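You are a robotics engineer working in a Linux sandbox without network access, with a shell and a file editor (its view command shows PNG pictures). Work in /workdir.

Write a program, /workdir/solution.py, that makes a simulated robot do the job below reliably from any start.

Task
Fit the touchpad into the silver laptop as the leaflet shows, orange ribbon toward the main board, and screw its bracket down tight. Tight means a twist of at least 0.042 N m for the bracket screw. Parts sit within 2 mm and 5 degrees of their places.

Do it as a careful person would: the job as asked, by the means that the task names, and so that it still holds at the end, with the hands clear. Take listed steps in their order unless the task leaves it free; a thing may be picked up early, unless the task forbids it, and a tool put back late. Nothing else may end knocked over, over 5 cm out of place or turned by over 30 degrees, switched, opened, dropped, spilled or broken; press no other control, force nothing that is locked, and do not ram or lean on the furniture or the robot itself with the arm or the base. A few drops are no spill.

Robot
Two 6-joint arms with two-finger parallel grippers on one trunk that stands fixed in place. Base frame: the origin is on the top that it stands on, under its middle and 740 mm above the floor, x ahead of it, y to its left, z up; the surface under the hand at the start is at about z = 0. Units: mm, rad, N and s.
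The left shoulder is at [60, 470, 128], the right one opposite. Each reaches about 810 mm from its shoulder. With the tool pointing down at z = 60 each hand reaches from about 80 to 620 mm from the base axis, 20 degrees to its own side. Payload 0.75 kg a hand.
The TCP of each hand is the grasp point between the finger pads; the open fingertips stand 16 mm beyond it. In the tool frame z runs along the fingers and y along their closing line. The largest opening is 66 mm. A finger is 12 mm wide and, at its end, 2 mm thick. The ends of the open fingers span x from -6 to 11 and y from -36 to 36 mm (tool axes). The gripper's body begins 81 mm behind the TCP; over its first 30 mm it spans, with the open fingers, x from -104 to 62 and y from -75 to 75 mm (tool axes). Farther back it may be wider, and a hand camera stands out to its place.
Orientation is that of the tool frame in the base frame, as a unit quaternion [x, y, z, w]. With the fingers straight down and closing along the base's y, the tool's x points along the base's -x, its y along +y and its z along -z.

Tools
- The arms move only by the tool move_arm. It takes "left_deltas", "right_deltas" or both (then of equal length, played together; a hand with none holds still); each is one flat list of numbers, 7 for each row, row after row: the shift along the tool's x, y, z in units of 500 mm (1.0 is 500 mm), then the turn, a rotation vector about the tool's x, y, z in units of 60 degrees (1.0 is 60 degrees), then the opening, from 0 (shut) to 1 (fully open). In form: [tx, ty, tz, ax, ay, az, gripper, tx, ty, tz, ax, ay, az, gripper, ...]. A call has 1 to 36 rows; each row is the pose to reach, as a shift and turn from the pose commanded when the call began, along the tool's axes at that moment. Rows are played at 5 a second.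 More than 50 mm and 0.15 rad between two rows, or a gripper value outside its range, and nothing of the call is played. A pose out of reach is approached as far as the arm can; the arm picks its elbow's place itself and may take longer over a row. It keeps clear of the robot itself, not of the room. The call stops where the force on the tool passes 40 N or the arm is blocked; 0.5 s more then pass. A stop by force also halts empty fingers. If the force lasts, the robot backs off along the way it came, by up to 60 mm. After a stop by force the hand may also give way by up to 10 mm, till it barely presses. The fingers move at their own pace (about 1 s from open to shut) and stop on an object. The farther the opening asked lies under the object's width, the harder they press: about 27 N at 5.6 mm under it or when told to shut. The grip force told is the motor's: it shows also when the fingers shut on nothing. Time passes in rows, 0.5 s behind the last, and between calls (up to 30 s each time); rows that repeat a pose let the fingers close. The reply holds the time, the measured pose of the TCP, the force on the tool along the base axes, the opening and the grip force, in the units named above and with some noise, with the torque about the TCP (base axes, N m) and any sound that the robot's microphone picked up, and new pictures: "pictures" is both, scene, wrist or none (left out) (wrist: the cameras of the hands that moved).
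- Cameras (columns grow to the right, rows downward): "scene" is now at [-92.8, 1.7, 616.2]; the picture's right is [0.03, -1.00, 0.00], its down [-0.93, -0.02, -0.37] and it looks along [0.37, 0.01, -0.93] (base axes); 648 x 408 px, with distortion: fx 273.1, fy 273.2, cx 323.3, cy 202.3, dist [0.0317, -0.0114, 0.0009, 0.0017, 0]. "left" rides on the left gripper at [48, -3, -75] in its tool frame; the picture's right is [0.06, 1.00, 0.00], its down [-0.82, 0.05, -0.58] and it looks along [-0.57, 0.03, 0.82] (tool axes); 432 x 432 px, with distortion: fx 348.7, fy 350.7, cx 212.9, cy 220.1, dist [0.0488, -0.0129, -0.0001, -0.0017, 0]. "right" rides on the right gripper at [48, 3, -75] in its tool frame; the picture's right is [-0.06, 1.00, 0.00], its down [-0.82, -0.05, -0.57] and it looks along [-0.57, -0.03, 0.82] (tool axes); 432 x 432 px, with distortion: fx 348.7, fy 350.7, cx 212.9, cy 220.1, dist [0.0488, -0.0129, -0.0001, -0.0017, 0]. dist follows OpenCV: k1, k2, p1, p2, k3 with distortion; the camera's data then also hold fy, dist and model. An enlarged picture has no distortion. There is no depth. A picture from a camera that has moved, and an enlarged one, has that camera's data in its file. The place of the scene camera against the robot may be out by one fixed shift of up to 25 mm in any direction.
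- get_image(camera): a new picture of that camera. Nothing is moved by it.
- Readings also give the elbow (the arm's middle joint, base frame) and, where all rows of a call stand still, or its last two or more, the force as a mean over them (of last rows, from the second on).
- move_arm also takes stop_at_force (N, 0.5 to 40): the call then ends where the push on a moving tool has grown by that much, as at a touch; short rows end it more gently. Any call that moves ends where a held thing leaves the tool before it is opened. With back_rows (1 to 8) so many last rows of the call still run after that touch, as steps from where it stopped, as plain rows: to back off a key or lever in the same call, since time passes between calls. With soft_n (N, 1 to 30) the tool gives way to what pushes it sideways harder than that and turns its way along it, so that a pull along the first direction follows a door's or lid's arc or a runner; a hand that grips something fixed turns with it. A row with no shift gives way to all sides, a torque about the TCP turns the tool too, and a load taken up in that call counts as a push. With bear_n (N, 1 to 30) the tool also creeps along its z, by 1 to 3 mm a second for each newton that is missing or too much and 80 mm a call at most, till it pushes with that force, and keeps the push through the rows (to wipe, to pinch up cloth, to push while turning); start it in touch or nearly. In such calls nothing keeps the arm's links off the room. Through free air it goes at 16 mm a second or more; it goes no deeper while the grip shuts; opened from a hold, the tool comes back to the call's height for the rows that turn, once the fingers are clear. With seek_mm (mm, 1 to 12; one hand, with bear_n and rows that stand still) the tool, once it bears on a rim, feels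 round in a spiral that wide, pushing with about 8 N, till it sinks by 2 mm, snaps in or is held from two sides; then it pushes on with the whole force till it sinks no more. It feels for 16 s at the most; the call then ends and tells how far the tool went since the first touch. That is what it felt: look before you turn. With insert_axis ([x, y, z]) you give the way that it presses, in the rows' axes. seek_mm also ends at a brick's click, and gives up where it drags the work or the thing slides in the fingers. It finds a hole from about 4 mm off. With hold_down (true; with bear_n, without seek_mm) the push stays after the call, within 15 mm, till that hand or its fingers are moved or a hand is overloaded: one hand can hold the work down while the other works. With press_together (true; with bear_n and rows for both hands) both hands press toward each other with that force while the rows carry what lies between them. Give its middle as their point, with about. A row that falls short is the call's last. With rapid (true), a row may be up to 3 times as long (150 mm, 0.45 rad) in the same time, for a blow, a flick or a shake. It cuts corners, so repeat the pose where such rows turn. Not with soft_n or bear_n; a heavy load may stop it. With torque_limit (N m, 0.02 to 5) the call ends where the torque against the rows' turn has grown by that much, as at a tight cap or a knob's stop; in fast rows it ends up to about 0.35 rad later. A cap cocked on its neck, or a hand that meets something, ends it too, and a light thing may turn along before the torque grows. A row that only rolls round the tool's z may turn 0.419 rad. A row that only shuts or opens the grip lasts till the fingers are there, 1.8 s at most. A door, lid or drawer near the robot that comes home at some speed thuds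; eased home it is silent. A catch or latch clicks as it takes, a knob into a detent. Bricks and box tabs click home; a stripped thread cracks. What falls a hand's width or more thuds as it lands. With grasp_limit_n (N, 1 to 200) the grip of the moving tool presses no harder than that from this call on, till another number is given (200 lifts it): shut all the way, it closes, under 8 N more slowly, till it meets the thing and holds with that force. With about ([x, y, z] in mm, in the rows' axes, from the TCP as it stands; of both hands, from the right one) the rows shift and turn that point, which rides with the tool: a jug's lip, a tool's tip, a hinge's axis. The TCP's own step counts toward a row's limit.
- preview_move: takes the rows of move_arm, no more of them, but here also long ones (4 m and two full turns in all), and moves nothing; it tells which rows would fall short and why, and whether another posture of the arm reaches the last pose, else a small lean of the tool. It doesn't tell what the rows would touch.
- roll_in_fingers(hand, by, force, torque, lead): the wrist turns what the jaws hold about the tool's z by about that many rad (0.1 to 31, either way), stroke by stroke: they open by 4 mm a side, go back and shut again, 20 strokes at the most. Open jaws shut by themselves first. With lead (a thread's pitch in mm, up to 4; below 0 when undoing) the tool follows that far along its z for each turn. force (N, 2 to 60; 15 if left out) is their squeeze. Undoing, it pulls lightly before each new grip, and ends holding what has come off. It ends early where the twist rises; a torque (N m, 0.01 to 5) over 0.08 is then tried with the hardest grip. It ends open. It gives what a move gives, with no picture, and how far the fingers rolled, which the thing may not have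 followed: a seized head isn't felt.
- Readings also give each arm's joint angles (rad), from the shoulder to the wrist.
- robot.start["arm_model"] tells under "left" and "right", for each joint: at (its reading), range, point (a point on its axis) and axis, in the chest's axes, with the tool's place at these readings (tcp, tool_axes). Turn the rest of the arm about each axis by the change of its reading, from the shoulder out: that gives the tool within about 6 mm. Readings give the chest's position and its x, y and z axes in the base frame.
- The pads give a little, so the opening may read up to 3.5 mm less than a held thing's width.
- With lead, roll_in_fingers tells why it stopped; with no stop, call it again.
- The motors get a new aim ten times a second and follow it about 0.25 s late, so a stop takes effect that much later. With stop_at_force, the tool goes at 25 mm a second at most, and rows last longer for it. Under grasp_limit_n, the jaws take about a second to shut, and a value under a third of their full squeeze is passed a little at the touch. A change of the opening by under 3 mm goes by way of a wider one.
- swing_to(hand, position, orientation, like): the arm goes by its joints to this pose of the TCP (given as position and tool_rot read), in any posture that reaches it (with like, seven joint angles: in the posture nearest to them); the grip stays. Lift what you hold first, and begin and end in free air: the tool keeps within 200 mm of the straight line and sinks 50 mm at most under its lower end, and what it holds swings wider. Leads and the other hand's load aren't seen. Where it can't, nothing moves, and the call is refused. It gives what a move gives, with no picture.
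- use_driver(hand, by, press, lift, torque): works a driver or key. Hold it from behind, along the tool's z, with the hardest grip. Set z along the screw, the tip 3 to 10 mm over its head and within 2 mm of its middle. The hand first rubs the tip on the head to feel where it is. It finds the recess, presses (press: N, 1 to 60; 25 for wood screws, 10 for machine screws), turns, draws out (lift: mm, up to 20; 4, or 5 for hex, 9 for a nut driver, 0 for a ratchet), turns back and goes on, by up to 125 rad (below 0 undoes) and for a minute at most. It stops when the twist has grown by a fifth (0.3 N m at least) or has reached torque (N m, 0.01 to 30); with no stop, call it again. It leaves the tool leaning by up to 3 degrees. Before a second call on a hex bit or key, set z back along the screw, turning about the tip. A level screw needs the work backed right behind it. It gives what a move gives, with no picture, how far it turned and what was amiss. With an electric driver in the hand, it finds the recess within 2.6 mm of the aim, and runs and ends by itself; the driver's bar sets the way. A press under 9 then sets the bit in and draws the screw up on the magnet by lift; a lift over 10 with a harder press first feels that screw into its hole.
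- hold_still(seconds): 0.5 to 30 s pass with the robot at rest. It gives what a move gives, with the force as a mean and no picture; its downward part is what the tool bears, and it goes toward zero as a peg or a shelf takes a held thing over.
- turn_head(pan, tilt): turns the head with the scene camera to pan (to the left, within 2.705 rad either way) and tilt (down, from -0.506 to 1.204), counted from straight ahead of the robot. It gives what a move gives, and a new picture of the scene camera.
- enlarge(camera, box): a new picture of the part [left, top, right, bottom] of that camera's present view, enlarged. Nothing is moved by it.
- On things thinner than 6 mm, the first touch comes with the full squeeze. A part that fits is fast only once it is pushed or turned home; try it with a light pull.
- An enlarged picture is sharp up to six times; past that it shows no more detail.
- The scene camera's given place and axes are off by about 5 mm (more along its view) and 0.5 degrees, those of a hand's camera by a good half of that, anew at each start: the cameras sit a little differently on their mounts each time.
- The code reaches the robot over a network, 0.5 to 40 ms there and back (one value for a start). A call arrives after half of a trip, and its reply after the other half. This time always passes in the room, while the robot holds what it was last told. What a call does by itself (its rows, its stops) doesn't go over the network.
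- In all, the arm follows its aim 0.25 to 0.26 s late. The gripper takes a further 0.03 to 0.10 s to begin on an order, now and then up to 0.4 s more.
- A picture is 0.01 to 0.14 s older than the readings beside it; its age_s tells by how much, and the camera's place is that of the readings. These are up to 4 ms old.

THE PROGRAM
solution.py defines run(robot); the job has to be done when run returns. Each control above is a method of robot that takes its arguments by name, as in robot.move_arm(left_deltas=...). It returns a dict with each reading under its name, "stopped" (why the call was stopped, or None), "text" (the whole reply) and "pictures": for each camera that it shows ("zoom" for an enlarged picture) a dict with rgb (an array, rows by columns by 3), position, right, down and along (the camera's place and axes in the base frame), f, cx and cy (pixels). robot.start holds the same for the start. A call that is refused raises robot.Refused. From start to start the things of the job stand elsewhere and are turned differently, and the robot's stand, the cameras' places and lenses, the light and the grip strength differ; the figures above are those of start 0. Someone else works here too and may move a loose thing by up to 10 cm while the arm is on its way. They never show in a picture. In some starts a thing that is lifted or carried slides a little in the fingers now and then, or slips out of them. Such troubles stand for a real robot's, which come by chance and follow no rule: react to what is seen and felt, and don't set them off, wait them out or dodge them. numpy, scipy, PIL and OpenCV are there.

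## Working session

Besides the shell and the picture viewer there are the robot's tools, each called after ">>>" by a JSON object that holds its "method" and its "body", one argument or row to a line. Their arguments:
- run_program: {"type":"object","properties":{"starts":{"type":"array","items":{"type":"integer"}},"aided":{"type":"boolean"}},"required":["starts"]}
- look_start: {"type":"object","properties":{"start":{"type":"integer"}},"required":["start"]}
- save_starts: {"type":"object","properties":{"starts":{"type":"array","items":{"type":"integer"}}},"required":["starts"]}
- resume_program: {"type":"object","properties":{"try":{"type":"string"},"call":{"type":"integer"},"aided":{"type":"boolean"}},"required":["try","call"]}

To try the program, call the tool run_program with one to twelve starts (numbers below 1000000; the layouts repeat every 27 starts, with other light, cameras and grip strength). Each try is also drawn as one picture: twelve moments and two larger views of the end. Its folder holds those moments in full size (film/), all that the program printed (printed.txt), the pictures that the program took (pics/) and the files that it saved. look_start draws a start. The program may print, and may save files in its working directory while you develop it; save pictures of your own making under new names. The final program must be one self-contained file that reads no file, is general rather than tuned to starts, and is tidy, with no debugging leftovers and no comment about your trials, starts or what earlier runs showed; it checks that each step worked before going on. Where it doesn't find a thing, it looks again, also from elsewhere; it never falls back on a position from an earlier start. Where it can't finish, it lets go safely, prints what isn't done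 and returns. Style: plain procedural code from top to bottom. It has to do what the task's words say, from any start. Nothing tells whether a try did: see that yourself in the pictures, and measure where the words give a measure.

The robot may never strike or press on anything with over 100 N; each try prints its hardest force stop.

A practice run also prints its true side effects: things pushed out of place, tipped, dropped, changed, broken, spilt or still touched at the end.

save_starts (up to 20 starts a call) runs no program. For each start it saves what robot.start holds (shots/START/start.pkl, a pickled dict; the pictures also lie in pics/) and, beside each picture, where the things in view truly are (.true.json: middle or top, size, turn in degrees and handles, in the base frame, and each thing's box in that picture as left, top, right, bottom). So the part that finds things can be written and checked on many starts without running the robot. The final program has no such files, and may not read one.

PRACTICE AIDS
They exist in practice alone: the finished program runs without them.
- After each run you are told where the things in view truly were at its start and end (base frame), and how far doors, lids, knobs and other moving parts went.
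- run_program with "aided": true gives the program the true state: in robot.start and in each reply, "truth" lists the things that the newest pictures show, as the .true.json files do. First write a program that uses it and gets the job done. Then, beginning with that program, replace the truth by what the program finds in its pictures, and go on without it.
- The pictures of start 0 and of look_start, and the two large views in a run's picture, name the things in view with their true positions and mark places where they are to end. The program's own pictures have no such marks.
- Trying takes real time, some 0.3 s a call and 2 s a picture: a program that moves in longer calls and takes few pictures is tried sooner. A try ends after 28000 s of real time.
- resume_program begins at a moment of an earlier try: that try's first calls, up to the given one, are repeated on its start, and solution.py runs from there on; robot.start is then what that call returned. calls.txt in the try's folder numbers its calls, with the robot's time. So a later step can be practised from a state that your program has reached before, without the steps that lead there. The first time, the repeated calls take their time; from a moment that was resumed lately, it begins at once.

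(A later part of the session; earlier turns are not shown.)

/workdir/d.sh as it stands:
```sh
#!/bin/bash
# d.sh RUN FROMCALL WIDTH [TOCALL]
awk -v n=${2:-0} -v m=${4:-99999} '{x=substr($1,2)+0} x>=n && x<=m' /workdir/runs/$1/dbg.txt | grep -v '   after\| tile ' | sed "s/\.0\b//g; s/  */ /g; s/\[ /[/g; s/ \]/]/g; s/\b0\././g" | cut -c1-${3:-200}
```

```bash
cd /workdir; cat src/e_shapes.py src/g_find.py src/h_travel.py src/i_parts.py
```

```text
# ---------------------------------------------------------------- the shapes of the things
#
# Each thing's x runs along it, and its y toward the main board where it belongs in the laptop. Its origin is the
# middle of its top face; the seat's is the middle of its floor.

POSTS = [(-58, -14.05), (58, 14.05), (-58, 14.05), (58, -14.05)]
POST_TOP = 4.55
RACK_HOLES = [32.2 * k for k in (-1.5, -0.5, 0.5, 1.5)]
RACK_TO_HEAD = 8.8
SCREW_LENGTH = 8.2
HEAD_HEIGHT = 3.8
DRIVER_LENGTH = 136.0

# Round bodies, as (height, radius) pairs.
CAP = [(-14, 8.0), (-12, 8.5), (-3, 8.5), (0, 6.0)]
HANDLE = [(-67, 9.7), (-14, 9.7)]
COLLAR = [(-86, 3.8), (-78, 6.95), (-67, 6.95)]
SHAFT = [(-136, 0.8), (-134.7, 2.15), (-86, 2.15)]
FOOT = [(-8, 33.9), (0, 33.9)]
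TUBE = [(0, 12), (38, 12)]


def round_body(profile, count=32):
    return np.vstack([circle(0, 0, z, radius, ANY, count=count)[:, :3] for z, radius in profile])


def laptop_outline():
    """What stays in sight of the laptop when the parts are in: the ribbon's lead and the main board's edge."""
    return np.vstack([rectangle(-6, 6, 29.55, 58, 0.2, WARM),
                      line((-90, 58.08, 0.2), (-8, 58.08, 0.2), -LIGHT, step=3),
                      line((8, 58.08, 0.2), (90, 58.08, 0.2), -LIGHT, step=3)])


def posts_outline():
    return np.vstack([laptop_outline()] + [circle(x, y, POST_TOP, 4.15, WARM, POST_TOP) for x, y in POSTS])


def seat_outline():
    return np.vstack([posts_outline(), rectangle(-48, 48, -27, 27, 0, -LIGHT, cut=9.2)])


def pad_outline():
    board = np.vstack([rectangle(-47.5, 47.5, -26.5, 26.5, 0, GREEN, cut=2.1),
                       rectangle(-28.55, 40.28, -21.54, 21.32, 0, LIGHT, cut=1.1),
                       rectangle(-27.69, 39.42, -20.68, 20.46, 0, -LIGHT, cut=1.1)])
    ribbon = [line((-9.1, 26, 0.2), (-9.1, 22, 0.2), WARM, step=0.7),
              line((9.1, 22, 0.2), (9.1, 26, 0.2), WARM, step=0.7),
              line((8, 26.6, 0.2), (-8, 26.6, 0.2), WARM, step=0.7),
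              line((-10, 14.37, 0.2), (10, 14.37, 0.2), LIGHT, step=0.7)]
    return np.vstack([board[(np.abs(board[:, 0]) > 13) | (board[:, 1] < 0)], *ribbon])


def bracket_outline(colour):
    ends = rectangle(-64, 64, -20, 20, 0, colour, 1.2)
    windows = [circle(x, 0, 0, 9.13, colour, 1.2, 36, True) for x in (-26, 0, 26)]
    holes = [circle(x, y, 0, 2.0, colour, 1.2, 16, True) for x, y in POSTS]
    return np.vstack([ends[np.abs(ends[:, 0]) > 46], *windows, *holes])


def hole_outline():
    """The brass post, as it shows through a hole of the bracket."""
    return circle(0, 0, -0.4, 2.2, -BRASS, 0.5, 48, True)


def rack_outline(screws):
    heads = [moved(head_outline(24), at(x, 0, RACK_TO_HEAD)) for x in screws]
    return np.vstack([rectangle(-65, 65, -20, 20, 0, WARM, 9), *heads])


def head_outline(count=48):
    return circle(0, 0, -0.7, 3.27, -LIGHT, HEAD_HEIGHT - 0.7, count)


def held_head_outline():
    outline = head_outline(96)
    return outline[np.abs(outline[:, 1]) < 2.5]


def driver_outline(eye):
    collar = unhidden(silhouette(round_body(COLLAR, 64), eye, WARM), eye, HANDLE)
    return np.vstack([silhouette(round_body(CAP, 48), eye, WARM), collar])


def stand_outline(eye):
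    return unhidden(silhouette(round_body(FOOT, 64), eye, -LIGHT, 3), eye, TUBE + [(136, 12)])


def finger_outline(width):
    """The edges of both fingers, about the point between their tips."""
    edges = [((8.52, -0.14, -0.11), (-1.2, -0.14, -0.03), (0, -1, 0.3)),
             ((-1.55, -0.14, -0.03), (-11.73, 2.6, -30), (-1, -1, 0)),
             ((8.52, -0.14, -0.11), (8.52, 1.43, -0.11), (1, 0, 0)),
             ((8.52, 1.43, -0.11), (12.47, 10.39, -20), (1, 0, 0))]
    finger = []
    for a, b, out in edges:
        finger.append(line(a, b, -LIGHT, step=0.7))
        finger[-1][:, 6:9] = out
    finger = np.vstack(finger)
    finger[:, 1] += width / 2
    return np.vstack([finger, finger * np.r_[np.tile((1, -1, 1), 3), np.ones(4)]])


def finger_body(width, side):
    corners = np.array([(-1.6, -0.2, 0), (8.6, -0.2, 0), (8.6, 1.5, 0), (-1.6, 1.5, 0),
                        (-27, 6, -75), (24, 6, -75), (24, 36, -75), (-27, 36, -75)])
    return (corners + (0, width / 2, 0)) * (1, side, 1)


def box(x, y, z0, z1):
    return np.array([(i * x, j * y, z) for i in (-1, 1) for j in (-1, 1) for z in (z0, z1)], float)


# ---------------------------------------------------------------- finding things on the table


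def make_thing(name, outline, z, side, turn=np.pi, cell=1.0, slack=FREE):
    """A thing whose origin stands z above the table and that looks the same after twice the turn.

    Until it is found, its pose only tells on which side of the table the search begins."""
    return dict(name=name, outline=outline, z=z, pose=at(170, 300 * side, z), turn=turn, cell=cell, slack=slack)


def scene_view(robot, head, points):
    picture = robot.enlarge(camera="scene", box=zoom_box(head, camera_pose(head), points))["pictures"]["zoom"]
    return make_view(picture, camera_pose(picture))


def survey(robot, thing):
    """Searches the table tile by tile with the head's camera. Gives a close view of the thing, or None."""
    tiles = [at(x, y, thing["z"]) for x in (90, 310) for y in (-480, -240, 0, 240, 480)]
    tiles.sort(key=lambda tile: apart(tile, thing["pose"]))
    for pan in (0, 0.5, -0.5):
        head = robot.turn_head(pan=pan, tilt=1.2)["pictures"]["scene"]
        for tile in tiles:
            view = scene_view(robot, head, apply(tile, box(190, 190, 0, 0)))
            T, score = search(view, outline_in(view, thing, tile), tile, 130, yaws_within(thing["turn"], 0.09), 2.0)
            dbg('tile', thing['name'], tile[:2, 3], score, T[:2, 3], yaw_of(T) * 57.3); shot('tile ' + thing['name'], view, [(outline_in(view, thing, T), T)])  # DBG
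            if score < 0.25:
                continue
            if thing["turn"] < np.pi and np.sin(yaw_of(T)) > 0:
                T = T @ at(yaw=np.pi)
            view = scene_view(robot, head, apply(T, 1.2 * outline_in(view, thing, T)[:, :3]))
            found = dict(thing, pose=T)
            if locate(found, view, 12, 0.1, FROM_AFAR):
                thing.update(pose=level(found["pose"], thing["z"]), seen=found["pose"])
                return view
    return None


# ---------------------------------------------------------------- getting to a thing


def driver_gap(job, arm, T):
    """How far the hand at pose T stays from the screwdriver in its stand."""
    if arm["holds"] is job["driver"]:
        return np.inf
    half = arm["opening"] / 2
    hand = [((-13, -half - 14, -30), (15, half + 14, 0)), ((-27, -half - 36, -96), (25, half + 36, -30)),
            ((-25, -75, -250), (25, 75, -96)), ((-104, -24, -250), (62, 24, -80))]
    axis = apply(inv(T) @ job["stand"]["pose"], np.outer(np.linspace(0, DRIVER_LENGTH, 18), (0, 0, 1)))
    return min(np.linalg.norm(axis - np.clip(axis, *corners), axis=1).min() for corners in hand) - 10


def travel(job, arm, goal, height=50):
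    """Goes up, across and down to a pose: at the given height, or as much higher as the screwdriver needs."""
    while height < 175:
        poses = line_of_poses(arm, raised(tip(arm), height), raised(goal, height), 100)
        if min(driver_gap(job, arm, T) for T in poses) > 25:
            break
        height += 20
    for T in (raised(tip(arm), height), raised(goal, height), goal):
        if norm(gap(tip(arm), T) * np.repeat([1, 100], 3)) > 3:
            need(move(arm, T) or apart(tip(arm), T) < 5, f"the {arm['hand']} arm was stopped on its way")


def rest(job, arm):
    """Takes an arm out of the head camera's view and out of the other arm's way."""
    side = np.sign(arm["chain"]["points"][0, 1])
    move(arm, raised(tip(arm), 180))
    arm["opening"] = OPEN
    travel(job, arm, over(at(290, 300 * side, 260), yaw=-0.6 * side), 180)


def find(job, thing):
    """Finds a thing with the head's camera; of the rack it also counts the screws."""
    view = survey(job["robot"], thing)
    need(view is not None, f"the {thing['name']} was not found")
    if thing is job["rack"]:
        heads = {x: dict(job["screw"], pose=thing["seen"] @ at(x, 0, RACK_TO_HEAD)) for x in RACK_HOLES}
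        stock_rack(thing, [x for x, head in heads.items() if locate(head, view)])


def stock_rack(rack, screws):
    rack.update(screws=screws, outline=rack_outline(screws))


def reach_for(job, arm, thing, grasps, height):
    """Brings the hand to a height above a thing, and follows the thing if it is no longer where it was.

    grasps(arm, thing) lists poses of the hand in the thing's frame; gives the first that the arm has room for."""
    for _ in range(4):
        before = thing["pose"]
        for grasp in grasps(arm, thing):
            way_down = [at(z=z) @ before @ grasp for z in (height, height / 2, 0)]
            clear = thing is job["stand"] or min(driver_gap(job, arm, T) for T in way_down) > 12
            if clear and reaches(arm, way_down):
                break
        else:
            raise Trouble(f"the {thing['name']} lies where the arm can't take it")
        dbg('grasp', thing['name'], (before @ grasp)[:3, 3], angles_for(arm, before @ grasp, arm['angles'])[5], tilt_of(grasp))  # DBG
        travel(job, arm, way_down[0])
        view = look(arm)
        if not locate(thing, view, 15, 0.1) and not locate(thing, view, 120, np.pi, heights=(-8, 0, 8)):
            opening = arm["opening"]
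            rest(job, arm)
            find(job, thing)
            arm["opening"] = opening
        elif apart(before, thing["pose"]) < 15 and norm(gap(before, thing["pose"])[3:]) < 0.15:
            return grasp
    raise Trouble(f"the hand's camera did not find the {thing['name']}")


def calibrate(job, arm):
    """Learns the arm's offsets and its camera's place from views of the laptop and of its own fingertips."""
    seat = job["seat"]
    side, yaw = (1, np.pi) if arm["hand"] == "right" else (-1, 0)
    lost = f"the {arm['hand']} hand's camera did not find the laptop"
    arm["opening"] = OPEN
    travel(job, arm, over(seat["pose"], 20 * side, 0, 120, yaw), 190)
    if not sight(arm, seat, look(arm), 75, 0.2, False):
        rest(job, arm)
        find(job, seat)
        raise Trouble(lost)
    arm["opening"] = 58
    travel(job, arm, over(seat["pose"], 105 * side, 8, 17, yaw))
    need(find_fingers(arm), f"the {arm['hand']} hand's camera did not find its fingers")
    arm["offset_spread"] += np.diag(np.square([0.003] * 8 + [4] * 3))
    sight(arm, seat, look(arm), 8, 0, False)
    arm["opening"] = OPEN
    move(arm, over(seat["pose"], 30 * side, 0, 50, yaw))
    need(sight(arm, seat, look(arm), 8, 0, False), lost)


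# ---------------------------------------------------------------- the touchpad and the bracket


def part_grasps(arm, part):
    """Across the part: at its middle if possible, else toward its far end, with the hand leaning outward."""
    return [over(at(), shift, 0, -part["depth"], 0, lean)
            for shift, lean in ((3.7, 0), (14, 0), (24, 0), (14, 0.2), (24, 0.2), (30, 0.35), (30, 0.5))]


def take_part(job, part):
    arm = job["left"]
    arm["opening"] = OPEN
    grasp = reach_for(job, arm, part, part_grasps, 80)
    for height, speed in ((22, 150), (0, 30)):
        move(arm, part["pose"] @ at(z=height) @ grasp, speed)
        need(locate(part, look(arm), 4), f"the {part['name']} was gone when the hand came down")
    settle(arm, part["pose"] @ grasp, 1.5, 0.7, 0.02, tries=8)
    grab(arm, part)
    part["outline"] = part["later_outline"]
    move(arm, at(z=25) @ tip(arm), 60)


def check_part(job, part):
    """Looks at a part in the laptop. Tells whether it lies flat in its place."""
    arm, seat = job["left"], job["seat"]
    arm["opening"] = OPEN
    move(arm, over(seat["pose"], -30, 0, 50))
    view = look(arm)
    laptop = dict(seat, outline=part["around"])
    need(locate(part, view, 8, 0.1), f"the {part['name']} was not seen in the laptop")
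    need(locate(laptop, view, 4, slack=[20, 20, 0.5, 0.003, 0.003, 0.02]), "the laptop was not seen")
    miss = gap(at(z=part["top"]), inv(laptop["pose"]) @ part["pose"])
    dbg('PLACED', part['name'], miss * DEG, tr(part['name'], 'laptop'))  # DBG
    return norm(miss[:2]) < 1.5 and abs(miss[2]) < 1.0 and np.abs(miss[3:]).max() < 0.025


def fit_part(job, part):
    arm, seat = job["left"], job["seat"]
    if not arm["holds"]:
        take_part(job, part)
    for height in (18, 9):
        goal = seat["pose"] @ at(z=part["top"] + height) @ inv(part["held"])
        travel(job, arm, goal, 45 if apart(tip(arm), goal) > 15 else 0)
        view = look(arm)
        need(locate_in_hand(arm, view, 15), f"the {part['name']} was not seen in the fingers")
        hide(view, apply(part["pose"], part["body"]), 3)
        need(locate(seat, view, 4, slack=[20, 20, 0.3, 0.003, 0.003, 0.01]), "the seat was not seen")
        seat["pose"] = level(seat["pose"], seat["z"])
    goal = seat["pose"] @ at(z=part["top"]) @ inv(part["held"])
    settle(arm, at(z=7) @ goal, 0.6, 1.5, point=part["held"][:3, 3])
    for height in (3, 0, -0.7):
        move(arm, at(z=height) @ goal, 10)
        dbg('lower', height, gap(goal, tip(arm)) * DEG, arm['force'])  # DBG
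    release(arm)
    move(arm, at(z=25) @ goal, 40)
    need(check_part(job, part), f"the {part['name']} does not lie flat in its place")
    seat["outline"] = part["around"]
```

```bash
cd /workdir; cat src/j_screws.py src/k_driver.py src/w_run.py src/x_dbg.py src/x_exp.py; cat tools/resume.py; ls tools exp
```

```text
# ---------------------------------------------------------------- setting the screws by hand

STROKE = 2.8
PITCH = 0.5
PINCH = over(at(), 2.0, 0, 0.35 - HEAD_HEIGHT)


def screw_grasps(arm, rack):
    """At each screw left in the rack, the least rolled wrist first."""
    return [at(x, 0, RACK_TO_HEAD, bearing(arm, rack["pose"] @ at(x)) - yaw_of(rack["pose"]) + turn) @ PINCH
            for turn in (0, 0.4, -0.4, 0.8, -0.8, 1.2, -1.2, 1.6, -1.6, 2.2, -2.2, 2.8, -2.8) for x in rack["screws"]]


def pinch(arm, screw):
    """Grips a screw by the whole height of its head, and evenly from both sides, since it tips over otherwise."""
    goal = screw["pose"] @ PINCH
    arm["opening"] = 12
    tap(arm, goal, at(), -1.5, 0)
    for _ in range(8):
        settle(arm, goal, 0.45, 0.2, 0.02, tries=15)
        grip(arm, 0)
        miss = apply(inv(goal), tip(arm)[:3, 3])
        dbg('pinch', arm['width'], miss)  # DBG
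        shot('in', look(arm, apply(tip(arm) @ at(5), box(12, 12, 0, 0)), fingers=True), [(held_head_outline(), screw['pose'])])  # DBG
        if abs(arm["width"] - screw["width"]) < 0.45 and (np.abs(miss) < (1.5, 0.6, 0.35)).all():
            return hold(arm, screw)
        grip(arm, 10)
    grip(arm, 16)
    raise Trouble("the fingers did not get hold of the screw")


def beside_seat(job, arm, height):
    """A pose with room for the hand to turn, from which it gets to the rack without nearing the trunk."""
    place = job["seat"]["pose"] @ at(110, 30, height)
    return over(at(*place[:3, 3], bearing(arm, place)))


def take_screw(job):
    arm, rack, screw = job["right"], job["rack"], job["screw"]
    arm["opening"] = 40
    if apart(tip(arm), job["seat"]["pose"]) < 100:
        travel(job, arm, beside_seat(job, arm, 60))
    need(rack["screws"], "no screw is left in the rack")
    grasp = reach_for(job, arm, rack, screw_grasps, 70)
    x = min(rack["screws"], key=lambda x: abs(x - grasp[0, 3]))
    place = at(x, 0, RACK_TO_HEAD, yaw_of(grasp) + np.pi)
    arm["opening"] = 16
    move(arm, rack["pose"] @ at(z=12) @ grasp, 80)
    view = look(arm, apply(rack["pose"] @ place, box(24, 24, -8, 0)))
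    seen = locate(rack, view, 4, slack=[5, 5, 1, 0.005, 0.005, 0.01])
    screw.update(pose=rack["pose"] @ place, outline=head_outline())
    if not seen or not locate(screw, view):
        rest(job, arm)
        find(job, rack)
        raise Trouble("the screw was gone when the hand came down")
    ridge = rack["pose"] @ at(-15 * np.sign(x), 0, -HEAD_HEIGHT) @ place
    arm["opening"] = 3
    top = feel(arm, over(level(ridge, ridge[2, 3])), at(3.5)) + HEAD_HEIGHT
    screw["pose"] = level(along_sight(screw["pose"], view, top), top)
    pinch(arm, screw)
    screw["outline"] = held_head_outline()
    stock_rack(rack, [other for other in rack["screws"] if other != x])
    move(arm, at(z=12) @ tip(arm), 20)
    travel(job, arm, beside_seat(job, arm, 30), 35)


def over_post(job, post, height):
    """The frame at a height above one of the bracket's holes, turned so that the wrist has a full stroke ahead."""
    place = job["bracket"]["pose"] @ at(*post, height)
    return at(*place[:3, 3], bearing(job["right"], place) + STROKE)


def beside(job, place, distance):
    """A place on the bracket, from which the arm gets to the given one without swinging its shoulder."""
    way = distance * at(yaw=bearing(job["right"], place))[:3, 0]
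    return min((pose(side * way) @ place for side in (-1, 1)), key=lambda T: apart(T, job["bracket"]["pose"]))


def start_screw(job, post):
    """Sets a screw into a hole of the bracket and gives it its first turn."""
    arm, screw, hole = job["right"], job["screw"], job["hole"]
    if not arm["holds"]:
        take_screw(job)
    hole["pose"] = over_post(job, post, 0)
    goal = at(z=SCREW_LENGTH + 14) @ hole["pose"] @ inv(screw["held"])
    travel(job, arm, goal, 35 if apart(tip(arm), goal) > 8 else 0)
    view = look(arm, apply(tip(arm) @ at(5), box(12, 12, 0, 0)), fingers=True)
    need(locate_in_hand(arm, view, slack=[2, 0.01, 0.1, 0.001, 0.001, 0.001]), "the screw was not seen in the fingers")
    dbg('held', screw['held'][:3, 3])  # DBG
    need(locate(hole, view, 6), "the bracket's hole was not seen")
    end = screw["held"] @ at(z=-SCREW_LENGTH)
    mouth = along_sight(hole["pose"], view, feel(arm, beside(job, hole["pose"], 6), end))
    need(sink(arm, mouth, end, 0.7, 2.0), "the screw did not go into its hole")
    shot('in', look(arm, apply(tip(arm) @ at(5), box(12, 12, 0, 0)), fingers=True), [(screw['outline'], tip(arm) @ screw['held'])])  # DBG
    roll(arm, STROKE, 0.3, torque_limit=0.04)
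    dbg('rolled', gap(mouth, tip(arm) @ end)[:3], tilt_of(tip(arm)) * 57.3, arm['force'], arm['width'], arm['angles'][5])  # DBG
    shot('rolled', look(arm, apply(tip(arm) @ at(5), box(12, 12, 0, 0)), fingers=True), [(screw['outline'], tip(arm) @ screw['held'])])  # DBG
    release(arm)
    move(arm, at(z=12) @ tip(arm), 30)
    screw.update(pose=level(mouth, hole["pose"][2, 3] + 6.5), outline=head_outline())
    seen = locate(screw, look(arm, apply(screw["pose"], box(12, 12, 0, 0))), 4)
    dbg('STARTED', seen, tr('screw', 'laptop'))  # DBG
    need(seen and apart(screw["pose"], mouth) < 2.5, "the screw does not stand in its hole")


# ---------------------------------------------------------------- the screwdriver

SNUG = 0.04
TIGHT = 0.08
BIT = at(z=-DRIVER_LENGTH)
DRIVER_DEPTH = 52.0


def driver_grasps(arm, stand):
    """From above, with the hand's long side toward the robot, where nothing tall stands."""
    yaws = bearing(arm, stand["pose"]) - yaw_of(stand["pose"]) + np.array([2.2, 1.6, -1.6, 0])
    return [over(at(), 0, 0, DRIVER_LENGTH - DRIVER_DEPTH, yaw) for yaw in yaws]


def look_at_driver(arm, T):
    return look(arm, apply(T, box(14, 14, -DRIVER_LENGTH - 10, 4)), fingers=True)


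def take_driver(job):
    arm, driver, stand = job["right"], job["driver"], job["stand"]
    arm["opening"] = 44
    grasp = reach_for(job, arm, stand, driver_grasps, DRIVER_DEPTH + 30)
    yaw = yaw_of(stand["pose"] @ grasp) + np.pi
    driver["pose"] = at(*stand["pose"][:3, 3], yaw) @ inv(BIT)
    for radius in (8, 3):
        need(locate(driver, look_at_driver(arm, driver["pose"]), radius), "the screwdriver was not seen in its stand")
        goal = over(at(*(driver["pose"] @ BIT)[:3, 3]), 0, 0, DRIVER_LENGTH - DRIVER_DEPTH, yaw)
        move(arm, goal, 60)
    settle(arm, goal, 0.5, 1.5, point=(0, 0, DRIVER_LENGTH - DRIVER_DEPTH), tries=12)
    grab(arm, driver)
    move(arm, at(z=55) @ goal, 40)


def measure_bit(arm):
    """Measures how the screwdriver lies in the hand. Gives the view, with the screwdriver masked out."""
    driver = arm["holds"]
    view = look_at_driver(arm, tip(arm) @ driver["held"])
    need(locate_in_hand(arm, view, slack=[10, 3, 10, 0.2, 0.2, 0.001]), "the screwdriver was not seen in the fingers")
    dbg('bit', (driver['held'] @ BIT)[:3, 3], tilt_of(driver['held']) * 57.3)  # DBG
    for profile in (SHAFT, COLLAR, HANDLE + CAP):
        hide(view, apply(driver["pose"], round_body(profile)), 1)
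    return view


def sight_head(job, post):
    """Looks past the bit at a screw's head. Gives the view."""
    view, screw = measure_bit(job["right"]), job["screw"]
    screw.update(pose=over_post(job, post, job["tops"][post]), outline=head_outline())
    need(locate(screw, view, 7), "the screw was not seen under the bit")
    return view


def turn_screw(job, post, step, limit, strokes):
    """Turns a screw stroke by stroke, by step in each row, until the twist reaches the limit."""
    arm, driver, screw, tops = job["right"], job["driver"], job["screw"], job["tops"]
    if not arm["holds"]:
        take_driver(job)
    goal = over_post(job, post, tops[post] + 12) @ inv(driver["held"] @ BIT)
    travel(job, arm, goal, goal[2, 3] + (35 if apart(tip(arm), goal) > 140 else 5))
    floor = None
    for _ in range(strokes):
        view = sight_head(job, post)
        end = driver["held"] @ BIT
        floor = floor or feel(arm, beside(job, level(screw["pose"], job["bracket"]["z"]), 9), end)
        head = along_sight(screw["pose"], view, floor + tops[post])
        need(sink(arm, head, end, 0.7, 1.5), "the bit did not go into the screw's head")
        roll(arm, STROKE, step, 2.5, torque_limit=limit)
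        reached = "torque" in (arm["reply"]["stopped"] or "")
        miss = gap(head, tip(arm) @ end)
        dbg('STROKE', post, tops[post], miss[:3], arm['force'], arm['angles'][5], reached, tr('screw', 'laptop'))  # DBG
        move(arm, at(z=12 - miss[2]) @ tip(arm), 40)
        roll(arm, -STROKE)
        if reached:
            need(tops[post] + miss[2] < 2, "a screw turns hard before its head is down")
            tops[post] = HEAD_HEIGHT
            return
        tops[post] = max(HEAD_HEIGHT, tops[post] - PITCH * STROKE / np.pi)
    raise Trouble("a screw does not get tight")


def run_screw_down(job, post):
    turn_screw(job, post, 0.41, SNUG, 12)


def tighten_screw(job, post):
    turn_screw(job, post, 0.1, TIGHT, 4)


def put_driver_back(job):
    arm, driver, stand = job["right"], job["driver"], job["stand"]
    for radius in (60, 4):
        yaw = bearing(arm, stand["pose"]) + 2.2
        goal = at(*stand["pose"][:3, 3], yaw) @ inv(driver["held"] @ BIT)
        travel(job, arm, at(z=50) @ goal, goal[2, 3] + 50)
        view = measure_bit(arm)
        need(locate(stand, view, radius), "the screwdriver's stand was not seen")
    end = driver["held"] @ BIT
    mouth = at(*stand["pose"][:3, 3], yaw) @ at(z=38)
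    top = feel(arm, beside(job, mouth, 7), end)
    mouth = at(z=38) @ along_sight(at(z=-38) @ mouth, view, top - 38)
    need(sink(arm, mouth, end, 1.5, 2.5), "the screwdriver did not go into its stand")
    goal = at(z=-38) @ mouth @ inv(end)
    for height in (28, 1):
        move(arm, at(z=height) @ goal, 20, learn=False)
        dbg('lower', height, gap(goal, tip(arm)) * DEG, arm['force'])  # DBG
        need(gap(goal, tip(arm))[2] < height + 5, "the screwdriver did not go into its stand")
    release(arm)
    grip(arm, 44)
    move(arm, at(z=DRIVER_DEPTH + 30) @ goal, 60)
    driver["pose"] = goal @ driver["held"]
    need(locate(driver, look_at_driver(arm, driver["pose"]), 6), "the screwdriver was not seen in its stand")


# ---------------------------------------------------------------- the job


def make_job(robot):
    pad = make_thing("touchpad", pad_outline(), 16, 1)
    pad.update(width=53, depth=3.8, top=4.2, body=box(48, 27, -4, 0), later_outline=pad_outline(),
               around=posts_outline())
    bracket = make_thing("bracket", bracket_outline(LIGHT), 13.2, 1, np.pi / 2)
    bracket.update(width=39, depth=0, top=5.3, body=box(64, 20, -4, 8), later_outline=bracket_outline(ANY),
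                   around=laptop_outline())
    screw = make_thing("screw", head_outline(), 0, -1, 0, 0.3, [5, 5, 0.1, 0.001, 0.001, 0.001])
    driver = make_thing("screwdriver", driver_outline, 0, -1, 0, 0.6, UPRIGHT)
    return dict(robot=robot, left=make_arm(robot, "left"), right=make_arm(robot, "right"), pad=pad, bracket=bracket,
                seat=make_thing("laptop", seat_outline(), 9.3, 0),
                rack=make_thing("screw rack", rack_outline([]), 9, -1, np.pi / 2, slack=LYING),
                stand=make_thing("screwdriver's stand", stand_outline, 8, -1, 0, slack=UPRIGHT),
                hole=dict(screw, name="hole", outline=hole_outline()),
                screw=dict(screw, width=5.6), driver=dict(driver, width=17.7), tops=dict.fromkeys(POSTS, 6.5))


def look_round(job):
    for hand in ("left", "right"):
        rest(job, job[hand])
    for name in ("seat", "stand", "pad", "bracket"):
        find(job, job[name])


def change_hands(job):
    """The left hand makes room, and the right one learns its offsets over the fitted bracket."""
    seat, bracket = job["seat"], job["bracket"]
    rest(job, job["left"])
    for name in ("stand", "rack"):
        find(job, job[name])
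    bracket.update(pose=seat["pose"] @ at(z=bracket["top"]), z=seat["z"] + bracket["top"])
    seat["outline"] = np.vstack([laptop_outline(), moved(bracket["outline"], at(z=bracket["top"]))])
    calibrate(job, job["right"])


def run(robot):
    robot = Spy(robot)  # DBG
    job = make_job(robot)
    TAG['job'] = job  # DBG
    steps = [("find the things", look_round), ("measure the left arm", calibrate, job["left"]),
             ("fit the touchpad", fit_part, job["pad"]), ("fit the bracket", fit_part, job["bracket"]),
             ("measure the right arm", change_hands)]
    for name, step in (("set", start_screw), ("run down", run_screw_down), ("tighten", tighten_screw)):
        steps += [(f"{name} screw {k + 1}", step, post) for k, post in enumerate(POSTS)]
    steps += [("put the screwdriver back", put_driver_back), ("take the hand clear", rest, job["right"])]
    for k, (name, step, *arguments) in enumerate(steps):
        dbg('STEP', name, round(_tm.time() - TAG['t0']))  # DBG
        for _ in range(4):
            try:
                step(job, *arguments)
                break
            except (Trouble, robot.Refused) as trouble:
                dbg('TROUBLE', name, trouble)  # DBG
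                why = trouble
        else:
            print(f"Stopped, because {why}. Not done: " + ", ".join(step[0] for step in steps[k:]) + ".")
            return
    print("The touchpad and its bracket are in, and the four screws are tight.")
import pickle as _pk, time as _tm
TAG={'tag':None,'n':0,'t0':_tm.time(),'state':{},'arms':{}}
class Spy:
    def __init__(s,robot):
        s._r=robot; s.start=robot.start; s.Refused=robot.Refused; s._log('start',{},robot.start)
    def _log(s,name,kw,r):
        TAG['state'].update({k:v for k,v in r.items() if k not in('pictures','truth','text','arm_model')})
        if 'truth' in r: TAG['truth']=r['truth']
        d=dict(r); d['what']=('zoom '+kw['camera']) if name=='enlarge' else name; d['kw']=kw; d['tag']=TAG['tag']; d['state']=dict(TAG['state']); d['n']=TAG['n']; d.setdefault('pictures',{})
        d['arms']={h:{k:v for k,v in a.items() if k not in('robot','reply','lens','holds')} for h,a in TAG['arms'].items()}
        d['holds']={h:a['holds'] and a['holds']['name'] for h,a in TAG['arms'].items()}
        if TAG.get('job'): d['job']={k:{a:b for a,b in t.items() if a not in('outline','later_outline','around','information','body')} if isinstance(t,dict) else t for k,t in TAG['job'].items() if k not in('robot','left','right')}
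        if name=='enlarge': d['pictures']={}
        if name=='start' and 'first' in TAG: d['first']=TAG['first']
        for k,t in (TAG.get('job') or {}).items():
            if isinstance(t,dict) and isinstance(t.get('outline'),np.ndarray) and TAG.setdefault('outl',{}).get(k) is not t['outline']:
                TAG['outl'][k]=t['outline']; d.setdefault('outl',{})[k]=t['outline']
        d['real']=_tm.time()-TAG['t0']
        with open('log.pkl','ab') as f: _pk.dump(d,f)
    def __getattr__(s,name):
        def call(**kw):
            r=getattr(s._r,name)(**kw); TAG['n']+=1; s._log(name,kw,r); return r
        return call
def dbg(*a):
    with open('dbg.txt','a') as f: print('[%d %.0fs]'%(TAG['n'],TAG['state'].get('t',0)),*[np.round(x,2) if isinstance(x,(float,np.ndarray)) else x for x in a],file=f)
np.set_printoptions(suppress=True,linewidth=200)
DEG=np.array([1,1,1,57.3,57.3,57.3])
_make_arm=make_arm
def make_arm(robot,hand):
    a=_make_arm(robot,hand); TAG['arms'][hand]=a; return a

def shot(name,view,items,k=2):
    TAG['shots']=TAG.get('shots',0)+1
    with open('views.pkl','ab') as f: _pk.dump(dict(n=TAG['n'],name=name,view=dict(view,rgb=view['rgb'].round().astype('u1'),clear=np.packbits(view['clear']>0,1)),items=items),f)
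def truth(name):
    return [t for t in TAG.get('truth',[]) if t['name']==name]
import re
def notes(l):
    return [x for x in l.get('text','').split('\n') if not re.match(r'(t:|left_|right_|chest|head pan|left joints allow|right joints allow)',x) and x.strip()]
def tr(*names):
    return ' '.join('%s:%s y%d t%d'%(t['name'].split()[-1],[round(v) for v in t['centre']],t['yaw'],t['tilt']) for n in names for t in TAG.get('truth',[]) if t['name'].endswith(n))
import sys,base64,zlib
sys.path.insert(0,'/workdir')
from tools.lg import *
L=load(sys.argv[1]); n=int(sys.argv[2])
i=[k for k,l in enumerate(L) if l['n']==n][-1]
nx=L[min(i+1,len(L)-1)]
st=L[0].get('first') or {k:v for k,v in L[0].items() if k not in('truth','arms','state','holds')}
st=dict(st,pictures={c:dict(p,rgb=np.zeros(p['rgb'].shape,'u1')) for c,p in st['pictures'].items()})
outl={}
for l in L[:i+2]: outl.update(l.get('outl',{}))
blob=base64.b64encode(zlib.compress(pickle.dumps((st,nx['arms'],nx['holds'],nx['job'],L[i]['state'],outl)))).decode()
print(f'''
def resume(robot):
    import base64,zlib
    st,arms,holds,things,state,outl=_pk.loads(zlib.decompress(base64.b64decode("{blob}")))
    TAG['n']={n}; TAG['first']=st; TAG['state']=dict(state)
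    robot=Spy(robot); robot.start=st
    job=make_job(robot); TAG['job']=job
    for k,t in things.items():
        if isinstance(t,dict) and k in job: job[k].update(t)
        else: job[k]=t
    for k,o in outl.items(): job[k]['outline']=o
    for h,a in arms.items():
        job[h].update(a,reply=dict(state,text='',stopped=None))
        job[h]['holds']=next((t for t in job.values() if isinstance(t,dict) and holds[h] and t.get('name')==holds[h]),None)
    return job
''')
exp:
tap.py

tools:
ed.py
lg.py
mont.py
plot.py
resume.py
undef.py
vz.py
```

```bash
cd /workdir; ./d.sh 034_start0 315 170 | head -150
```

```text
[315 472s] locate screw .6 .96 [-.36 .32 -.01 -. . .] @ [117.56 -20.86 21.1]
[315 472s] STARTED True screw:[125, -30, 17] y83 t0 laptop:[208, 29, 10] y-90 t0
[315 472s] STEP run down screw 1 606
[318 472s] grasp screwdriver's stand [317.41 -276.27 92.] 1.5 0
[322 479s] locate screwdriver's stand .62 .76 [2.19 .5 12.7 .13 -.4 -.] @ [319.61 -275.77 20.7]
[323 479s] locate screwdriver .85 1 [.3 -2.2 -9.32 -.34 -.11 -.] @ [319.91 -277.97 147.37]
[325 482s] locate screwdriver .59 .97 [1.12 .42 -.51 .66 .5 -.] @ [321.02 -277.55 146.87]
[327 484s] grab screwdriver 17.7 [-1.25 .02 -52.82 -.02 .58 .05]
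[333 502s] locate screwdriver 1 1 [.43 .01 .25 .03 .55 -.02] @ [118.83 94.82 154.78]
[333 502s] bit [-.19 -.78 82.91] .62
[333 502s] locate screw .29 .7 [1.48 -4.43 -. -. -. .] @ [118.83 91.49 21.1]
[334 506s] tap -4.5 [-1.63 5.33 7.64] 0 2.1 .29
[335 508s] tap .5 [.41 -5.74 -.35] 6 8.1 1.12
[336 511s] tap 1.85 [.3 -4.04 -.44] 5.3 7.4 1.01
[337 514s] tap 1.6 [.55 -1.4 -.99] 6.3 8.4 .88
[338 517s] tap 1.6 [.86 -.42 -.78] .6 2.7 .87
[339 521s] STROKE (-58, -14.05) 6.5 [.3 -1.8 -2.77] [-.2 1.6 -.5] 2.79 False screw:[125, 86, 16] y-19 t0 screw:[153, 86, 17] y96 t0 laptop:[208, 29, 10] y-90 t0
[342 526s] locate screwdriver 1 .98 [.24 1.51 .24 -1.78 .3 -.01] @ [119.38 91.33 182.45]
[342 526s] bit [-2.74 .21 82.68] 1.31
[342 526s] locate screw .79 1 [-1.29 -3.69 . -. -. .] @ [116.06 92.23 20.66]
[343 529s] tap 1.6 [1.73 -2.23 -.38] 4.2 6.3 1.44
[344 532s] tap 1.6 [.75 -.68 -.43] 7.5 9.6 1.8
[345 535s] tap 1.6 [-.08 -.2 -.54] 4.5 6.6 1.72
[346 538s] tap 1.6 [-.02 -.42 -.55] 7.2 9.3 1.64
[347 541s] tap 1.6 [-.83 -1.07 .45] 1.4 3.5 1.48
[348 544s] tap 1.6 [-.62 -.37 -.64] 6.3 8.4 1.86
[349 547s] tap 1.6 [.13 .69 -1.54] 5.3 7.4 1.78
[350 552s] STROKE (-58, -14.05) 6.05 [2.12 -1.18 -3.35] [.7 1.5 2.4] 2.8 False screw:[125, 86, 16] y71 t0 screw:[153, 86, 17] y96 t0 laptop:[208, 29, 10] y-90 t0
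[353 557s] locate screwdriver 1 1 [.39 -1.38 .21 1.65 .39 -.] @ [117.13 89.07 172.71]
[353 557s] bit [-.82 -1.55 82.44] 1.02
[353 557s] locate screw .53 1 [-.81 -3.26 . . . -.] @ [116.54 92.66 20.21]
[354 560s] tap 1.6 [-.06 1.21 -.58] 1 3.1 1
[355 563s] tap 1.6 [.73 .6 -.73] 7.2 9.3 1.14
[356 568s] STROKE (-58, -14.05) 5.61 [-1.2 -.41 -2.39] [.8 8.5 5.9] 2.8 False screw:[125, 86, 16] y-173 t0 screw:[153, 86, 17] y96 t0 laptop:[208, 29, 10] y-90 t0
[359 572s] locate screwdriver 1 .99 [-.05 .16 .53 -.2 -.03 -.] @ [115.69 93.07 175.93]
[359 572s] bit [-1.07 -1.36 81.91] .92
[359 572s] locate screw .59 1 [-1.06 -3.42 . -. -. .] @ [116.3 92.5 19.77]
[360 575s] tap 1.6 [-.76 .42 -1.46] 7.6 9.7 1.01
[361 580s] STROKE (-58, -14.05) 5.16 [-.49 -2.66 -3.62] [-2.8 -17.7 -3.7] 2.79 False screw:[125, 86, 15] y-107 t0 screw:[153, 86, 17] y96 t0 laptop:[208, 29, 10] y-90 t0
[364 585s] locate screwdriver 1 1 [-.69 -1.03 .43 1.28 -.82 -.] @ [115.53 89.99 165.12]
[364 585s] bit [1.29 -1.27 81.45] 1.52
[364 585s] locate screw .46 1 [-1.05 -3.43 . -. -. .] @ [116.31 92.49 19.32]
[365 588s] tap 1.6 [-1.03 1.06 -1.46] 8.3 10.4 1.49
[366 592s] STROKE (-58, -14.05) 4.72 [-1.99 .75 -1.89] [.1 1.3 3.6] 2.79 False screw:[125, 86, 15] y-51 t0 screw:[153, 86, 17] y96 t0 laptop:[208, 29, 10] y-90 t0
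[369 597s] locate screwdriver 1 1 [-.11 .92 .12 -1.12 -.13 -.] @ [115.54 94.14 167.61]
[369 597s] bit [-.1 -.22 81.36] .41
[369 597s] locate screw .58 .97 [-.8 -3.8 . -. -. .] @ [116.55 92.12 18.87]
[370 600s] tap 1.6 [-1.46 -.09 -2.85] 7.6 9.7 .33
[371 604s] STROKE (-58, -14.05) 4.27 [-.97 .24 -3.01] [-1.2 -3.1 2.5] 2.79 False screw:[125, 86, 14] y-16 t0 screw:[153, 86, 17] y96 t0 laptop:[208, 29, 10] y-90 t0
[374 608s] locate screwdriver 1 1 [-.04 -. .16 .02 -.03 -.] @ [116.51 92.35 168.18]
[374 608s] bit [-.03 -.22 81.21] .44
[374 608s] locate screw .56 1 [-.58 -3.23 . . -. .] @ [116.77 92.68 18.43]
[375 612s] tap 1.6 [-1.2 .43 -1.34] 7.7 9.8 .25
[376 616s] STROKE (-58, -14.05) 3.83 [-.82 .54 -3.33] [-1.5 -14.7 -2.3] 2.8 False screw:[125, 86, 14] y69 t0 screw:[153, 86, 17] y96 t0 laptop:[208, 29, 10] y-90 t0
[379 621s] locate screwdriver 1 1 [.48 .33 .24 -.39 .59 -.] @ [116.95 94.06 164.39]
[379 621s] bit [-1. -.7 80.96] .48
[379 621s] locate screw .56 1 [-.87 -3.42 . -. -. .] @ [116.49 92.5 18.4]
[380 624s] tap 1.6 [-.67 .11 -1.66] 7.9 10 .7
[381 626s] STOP ['stopped in row 6 (right hand): the torque grew by the amount asked; the commanded pose is now the measured one'] [117.24 91.94 96.06] [-2.5 -15.1 -6.6]
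[381 626s] STROKE (-58, -14.05) 3.8 [.92 .91 -2.86] [-2.5 -15.1 -6.6] -1.52 True screw:[125, 86, 14] y40 t0 screw:[153, 86, 17] y96 t0 laptop:[208, 29, 10] y-90 t0
[383 629s] STEP run down screw 2 882
[386 631s] locate screwdriver 1 .45 [1.37 3.47 3.31 -2.1 .63 .] @ [149.04 -16.71 170.83]
[386 631s] TROUBLE run down screw 2 the screwdriver was not seen in the fingers
[389 633s] locate screwdriver 1 .72 [.24 .73 .07 -.85 .27 .] @ [147.8 -19.84 169.55]
[389 633s] bit [-2.31 -.38 80.87] 1.11
[389 633s] locate screw .55 1 [-.25 -1.57 . -. -. .] @ [145.56 -21.56 21.1]
[390 636s] tap -4.5 [1.9 .12 9.62] 0 1.8 1.51
[391 639s] tap .5 [.54 .12 .8] 6.7 8.5 1.35
[392 642s] tap .7 [-.69 1.17 .66] 8.1 9.9 1.47
[393 645s] tap 1.6 [-.26 .45 -.55] .6 2.4 1.31
[394 648s] tap 1.6 [-.52 1.19 -.92] 7.9 9.7 1.58
[395 652s] STROKE (58, 14.05) 6.5 [.94 -.49 -2.48] [.9 3. 6.6] 2.79 False screw:[153, -30, 16] y-77 t0 screw:[125, -30, 17] y83 t0 laptop:[208, 29, 10] y-90 t0
[398 656s] locate screwdriver 1 .79 [.55 -1.27 .7 1.29 .7 .02] @ [148.33 -21.65 177.01]
[398 656s] bit [-1.5 -2.36 80.1] 1.63
[398 656s] locate screw .43 1 [-.05 -1.38 . . . -.] @ [145.76 -21.37 20.66]
[399 659s] tap 1.6 [1.19 -.46 -.83] 5.8 7.6 1.5
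[400 663s] STROKE (58, 14.05) 6.05 [-1.45 -2.3 -4.33] [.8 4.3 8.8] 2.79 False screw:[153, -30, 16] y-25 t0 screw:[125, -30, 17] y83 t0 laptop:[208, 29, 10] y-90 t0
[403 668s] locate screwdriver 1 .86 [-.89 -.27 .83 .39 -1.05 -.02] @ [145.61 -21.69 174.11]
[403 668s] bit [-.02 -1.42 79.28] 1.05
[403 668s] locate screw .44 1 [-.12 -1.33 . -. -. .] @ [145.69 -21.32 20.21]
[404 671s] tap 1.6 [-.01 -.8 -1.2] 3.1 4.9 .66
[405 674s] STROKE (58, 14.05) 5.61 [-1.71 -1.3 -2.49] [1. .9 9.3] 2.79 False screw:[153, -29, 16] y16 t0 screw:[125, -30, 17] y83 t0 laptop:[208, 29, 10] y-90 t0
[408 679s] locate screwdriver 1 .92 [-.59 .14 .24 -.14 -.69 -.01] @ [146.59 -21.65 173.6]
[408 679s] bit [.46 -.45 79.05] .83
[408 679s] locate screw .52 1 [.06 -1.16 . -. -. .] @ [145.86 -21.15 19.77]
[409 682s] tap 1.6 [.04 -.39 .15] 1.7 3.5 .38
[410 685s] tap 1.6 [-.8 -.01 .35] 1.3 3.1 .64
[411 688s] tap 1.6 [.67 -.05 -.67] 2 3.8 .43
[412 691s] tap 1.6 [.91 -.55 -.55] 6.4 8.2 .46
[413 694s] tap 1.6 [-.28 .25 -.75] 3.4 5.2 .56
[414 697s] STROKE (58, 14.05) 5.16 [-.07 .4 -3.75] [1.4 6.2 9.9] 2.8 False screw:[153, -29, 15] y64 t0 screw:[125, -30, 17] y83 t0 laptop:[208, 29, 10] y-90 t0
[417 702s] locate screwdriver 1 .9 [.7 .42 .28 -.53 .85 .02] @ [149.43 -19.35 173.78]
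[417 702s] bit [-1.01 -1.03 78.77] .69
[417 702s] locate screw .48 1 [.1 -1.11 . . . -.] @ [145.91 -21.1 19.32]
[418 705s] tap 1.6 [-.67 -.15 -1.11] 3 4.8 .58
[419 708s] STROKE (58, 14.05) 4.72 [-.1 -1.41 -2.66] [-1. -2.3 6.7] 2.79 False screw:[153, -29, 15] y148 t0 screw:[125, -30, 17] y83 t0 laptop:[208, 29, 10] y-90 t0
[422 713s] locate screwdriver 1 .86 [.37 -.38 .59 .42 .39 .01] @ [148.67 -22.87 172.64]
[422 713s] bit [-.83 -1.85 78.16] 1.23
[422 713s] locate screw .53 1 [.15 -.91 . . -. .] @ [145.96 -20.9 18.87]
[423 716s] tap 1.6 [-1. .18 -1.04] 3.5 5.3 .85
[424 720s] STROKE (58, 14.05) 4.27 [-1.06 -1.26 -2.56] [-.2 2. 8.4] 2.79 False screw:[153, -29, 14] y-146 t0 screw:[125, -30, 17] y83 t0 laptop:[208, 29, 10] y-90 t0
[427 725s] locate screwdriver 1 .86 [-.04 .05 .64 -.08 -.05 -.] @ [147.46 -21.91 171.52]
[427 725s] bit [-.9 -1.69 77.53] 1.15
[427 725s] locate screw .54 1 [-.01 -1.11 . . -. -.] @ [145.8 -21.1 18.43]
[428 728s] tap 1.6 [-.52 .37 -.58] 3.6 5.4 .86
[429 731s] tap 1.6 [-.4 .11 -.88] 2.8 4.6 .79
[430 735s] STOP ['stopped in row 10 (right hand): the torque grew by the amount asked; the commanded pose is now the measured one'] [146.09 -21.27 93.35] [-.3 -4.6 -.8]
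[430 735s] STROKE (58, 14.05) 3.83 [3.23 -.25 -3.23] [-.3 -4.6 -.8] .19 True screw:[153, -29, 14] y33 t0 screw:[125, -30, 17] y83 t0 laptop:[208, 29, 10] y-90 t0
[432 738s] STEP run down screw 3 1080
[436 742s] locate screwdriver 1 .93 [-2.27 -.23 .32 .41 -2.52 .] @ [144.07 93.82 170.38]
[436 742s] bit [1.51 1.22 77.14] 1.71
[436 742s] locate screw .32 1 [-1.44 -6.51 . -. -. -.] @ [144.01 89.5 21.1]
[437 745s] tap -4.5 [-1.79 3.28 1.46] 0 1.9 2.21
[438 748s] tap .5 [-.05 -5.73 -.22] 2.6 4.5 2.34
[439 750s] tap 1.72 [-.41 -3.14 .8] 0 1.2 1.93
[440 754s] tap .7 [.25 -.93 1.74] 0 1.6 1.52
[441 756s] tap -.24 [-.08 -1.58 -.16] 4.8 6.7 1.53
[442 759s] tap 1.6 [.21 -.76 -.71] 3.8 5.7 1.5
[443 763s] STROKE (-58, 14.05) 6.5 [-1.58 .42 -.47] [-3. -11. -3.3] 2.79 False screw:[125, 86, 14] y41 t0 screw:[153, 87, 17] y78 t0 screw:[125, -30, 17] y83 t0 laptop:[2
[446 768s] locate screwdriver 1 .91 [.72 .08 .06 -.06 .7 .01] @ [144.26 89.05 178.42]
[446 768s] bit [.94 .47 77.1] 1.08
[446 768s] locate screw .77 1 [-1.02 -3.13 . . -. .] @ [144.43 92.88 20.66]
[447 771s] tap 1.6 [-.54 -.06 -1.25] 3.7 5.6 1.06
[448 775s] STROKE (-58, 14.05) 6.05 [-.64 .35 -1.14] [.4 2.1 -.1] 2.79 False screw:[125, 86, 14] y41 t0 screw:[153, 87, 17] y-27 t0 laptop:[208, 29, 10] y-90 t0
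[451 780s] locate screwdriver 1 .94 [.39 .29 .06 -.28 .38 .] @ [144.83 93.81 173.19]
[451 780s] bit [.34 .26 77.05] .61
[451 780s] locate screw .54 1 [-1.19 -3.63 . . -. -.] @ [144.26 92.37 20.21]
[452 783s] tap 1.6 [1.48 -1.32 .44] 2.5 4.4 .51
[453 786s] tap 1.6 [1.09 -.71 .46] 2.8 4.7 .41
[454 789s] tap 1.6 [-.48 .24 -.63] 1.4 3.3 .53
[455 792s] tap 1.6 [-.42 .28 -.61] 6.5 8.4 .43
[456 795s] tap 1.6 [-.05 .52 -.63] 6.6 8.5 .39
[457 798s] tap 1.6 [-.63 .59 -.64] 4.9 6.8 .54
[458 800s] tap 1.6 [.34 .61 -.86] 5.3 7.2 .63
[459 804s] STROKE (-58, 14.05) 5.61 [-.62 .52 -1.11] [-.2 -.4 -.7] 2.79 False screw:[125, 87, 14] y41 t0 screw:[153, 87, 17] y-173 t0 laptop:[208, 29, 10] y-90 t0
[462 809s] locate screwdriver 1 1 [.16 .25 .04 -.26 .19 .] @ [144.73 94.01 165.62]
[462 809s] bit [-.12 .22 77.01] .3
[462 809s] locate screw .45 .58 [1.31 -1.98 . -. . .] @ [146.76 94.02 19.76]
[462 809s] TROUBLE run down screw 3 the screw was not seen under the bit
[466 812s] locate screwdriver 1 .96 [.01 -.01 . .01 .06 -.] @ [147.17 96.55 156.11]
[466 812s] bit [-.18 .11 77.01] .26
[466 812s] locate screw .35 .66 [5.78 -1.19 -. . -. .] @ [151.23 94.82 19.76]
[467 815s] tap -4.5 [-1.18 -2.46 1.98] 0 2 .84
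[468 818s] tap .5 [-.4 .11 -.19] 0 .5 .41
[469 821s] tap 1.69 [.92 1.06 -.65] 0 1.5 .32
[470 824s] tap 2.15 [2.56 1.43 2.63] 1.3 3.3 .45
[471 826s] tap -1.13 [.84 .82 3.02] 1 3 .41
[472 829s] tap -1.52 [.19 .43 5.42] 0 1.7 .43
[473 832s] tap -3.92 [.29 -.59 4.02] 0 1.7 .28
[474 835s] tap -2.52 [-.3 -.81 -.28] 0 -1.8 .4
```

```bash
cd /workdir; grep -l roll_in_fingers runs/*/calls.txt old/* 2>/dev/null | head; ls pics | head -40; ls old; du -sh runs; df -h /workdir | tail -1
```

```text
runs/015_start0/calls.txt
runs/019_start0/calls.txt
src1
2.2G	runs
/dev/vda        252G  3.7G   78G   5% /
```

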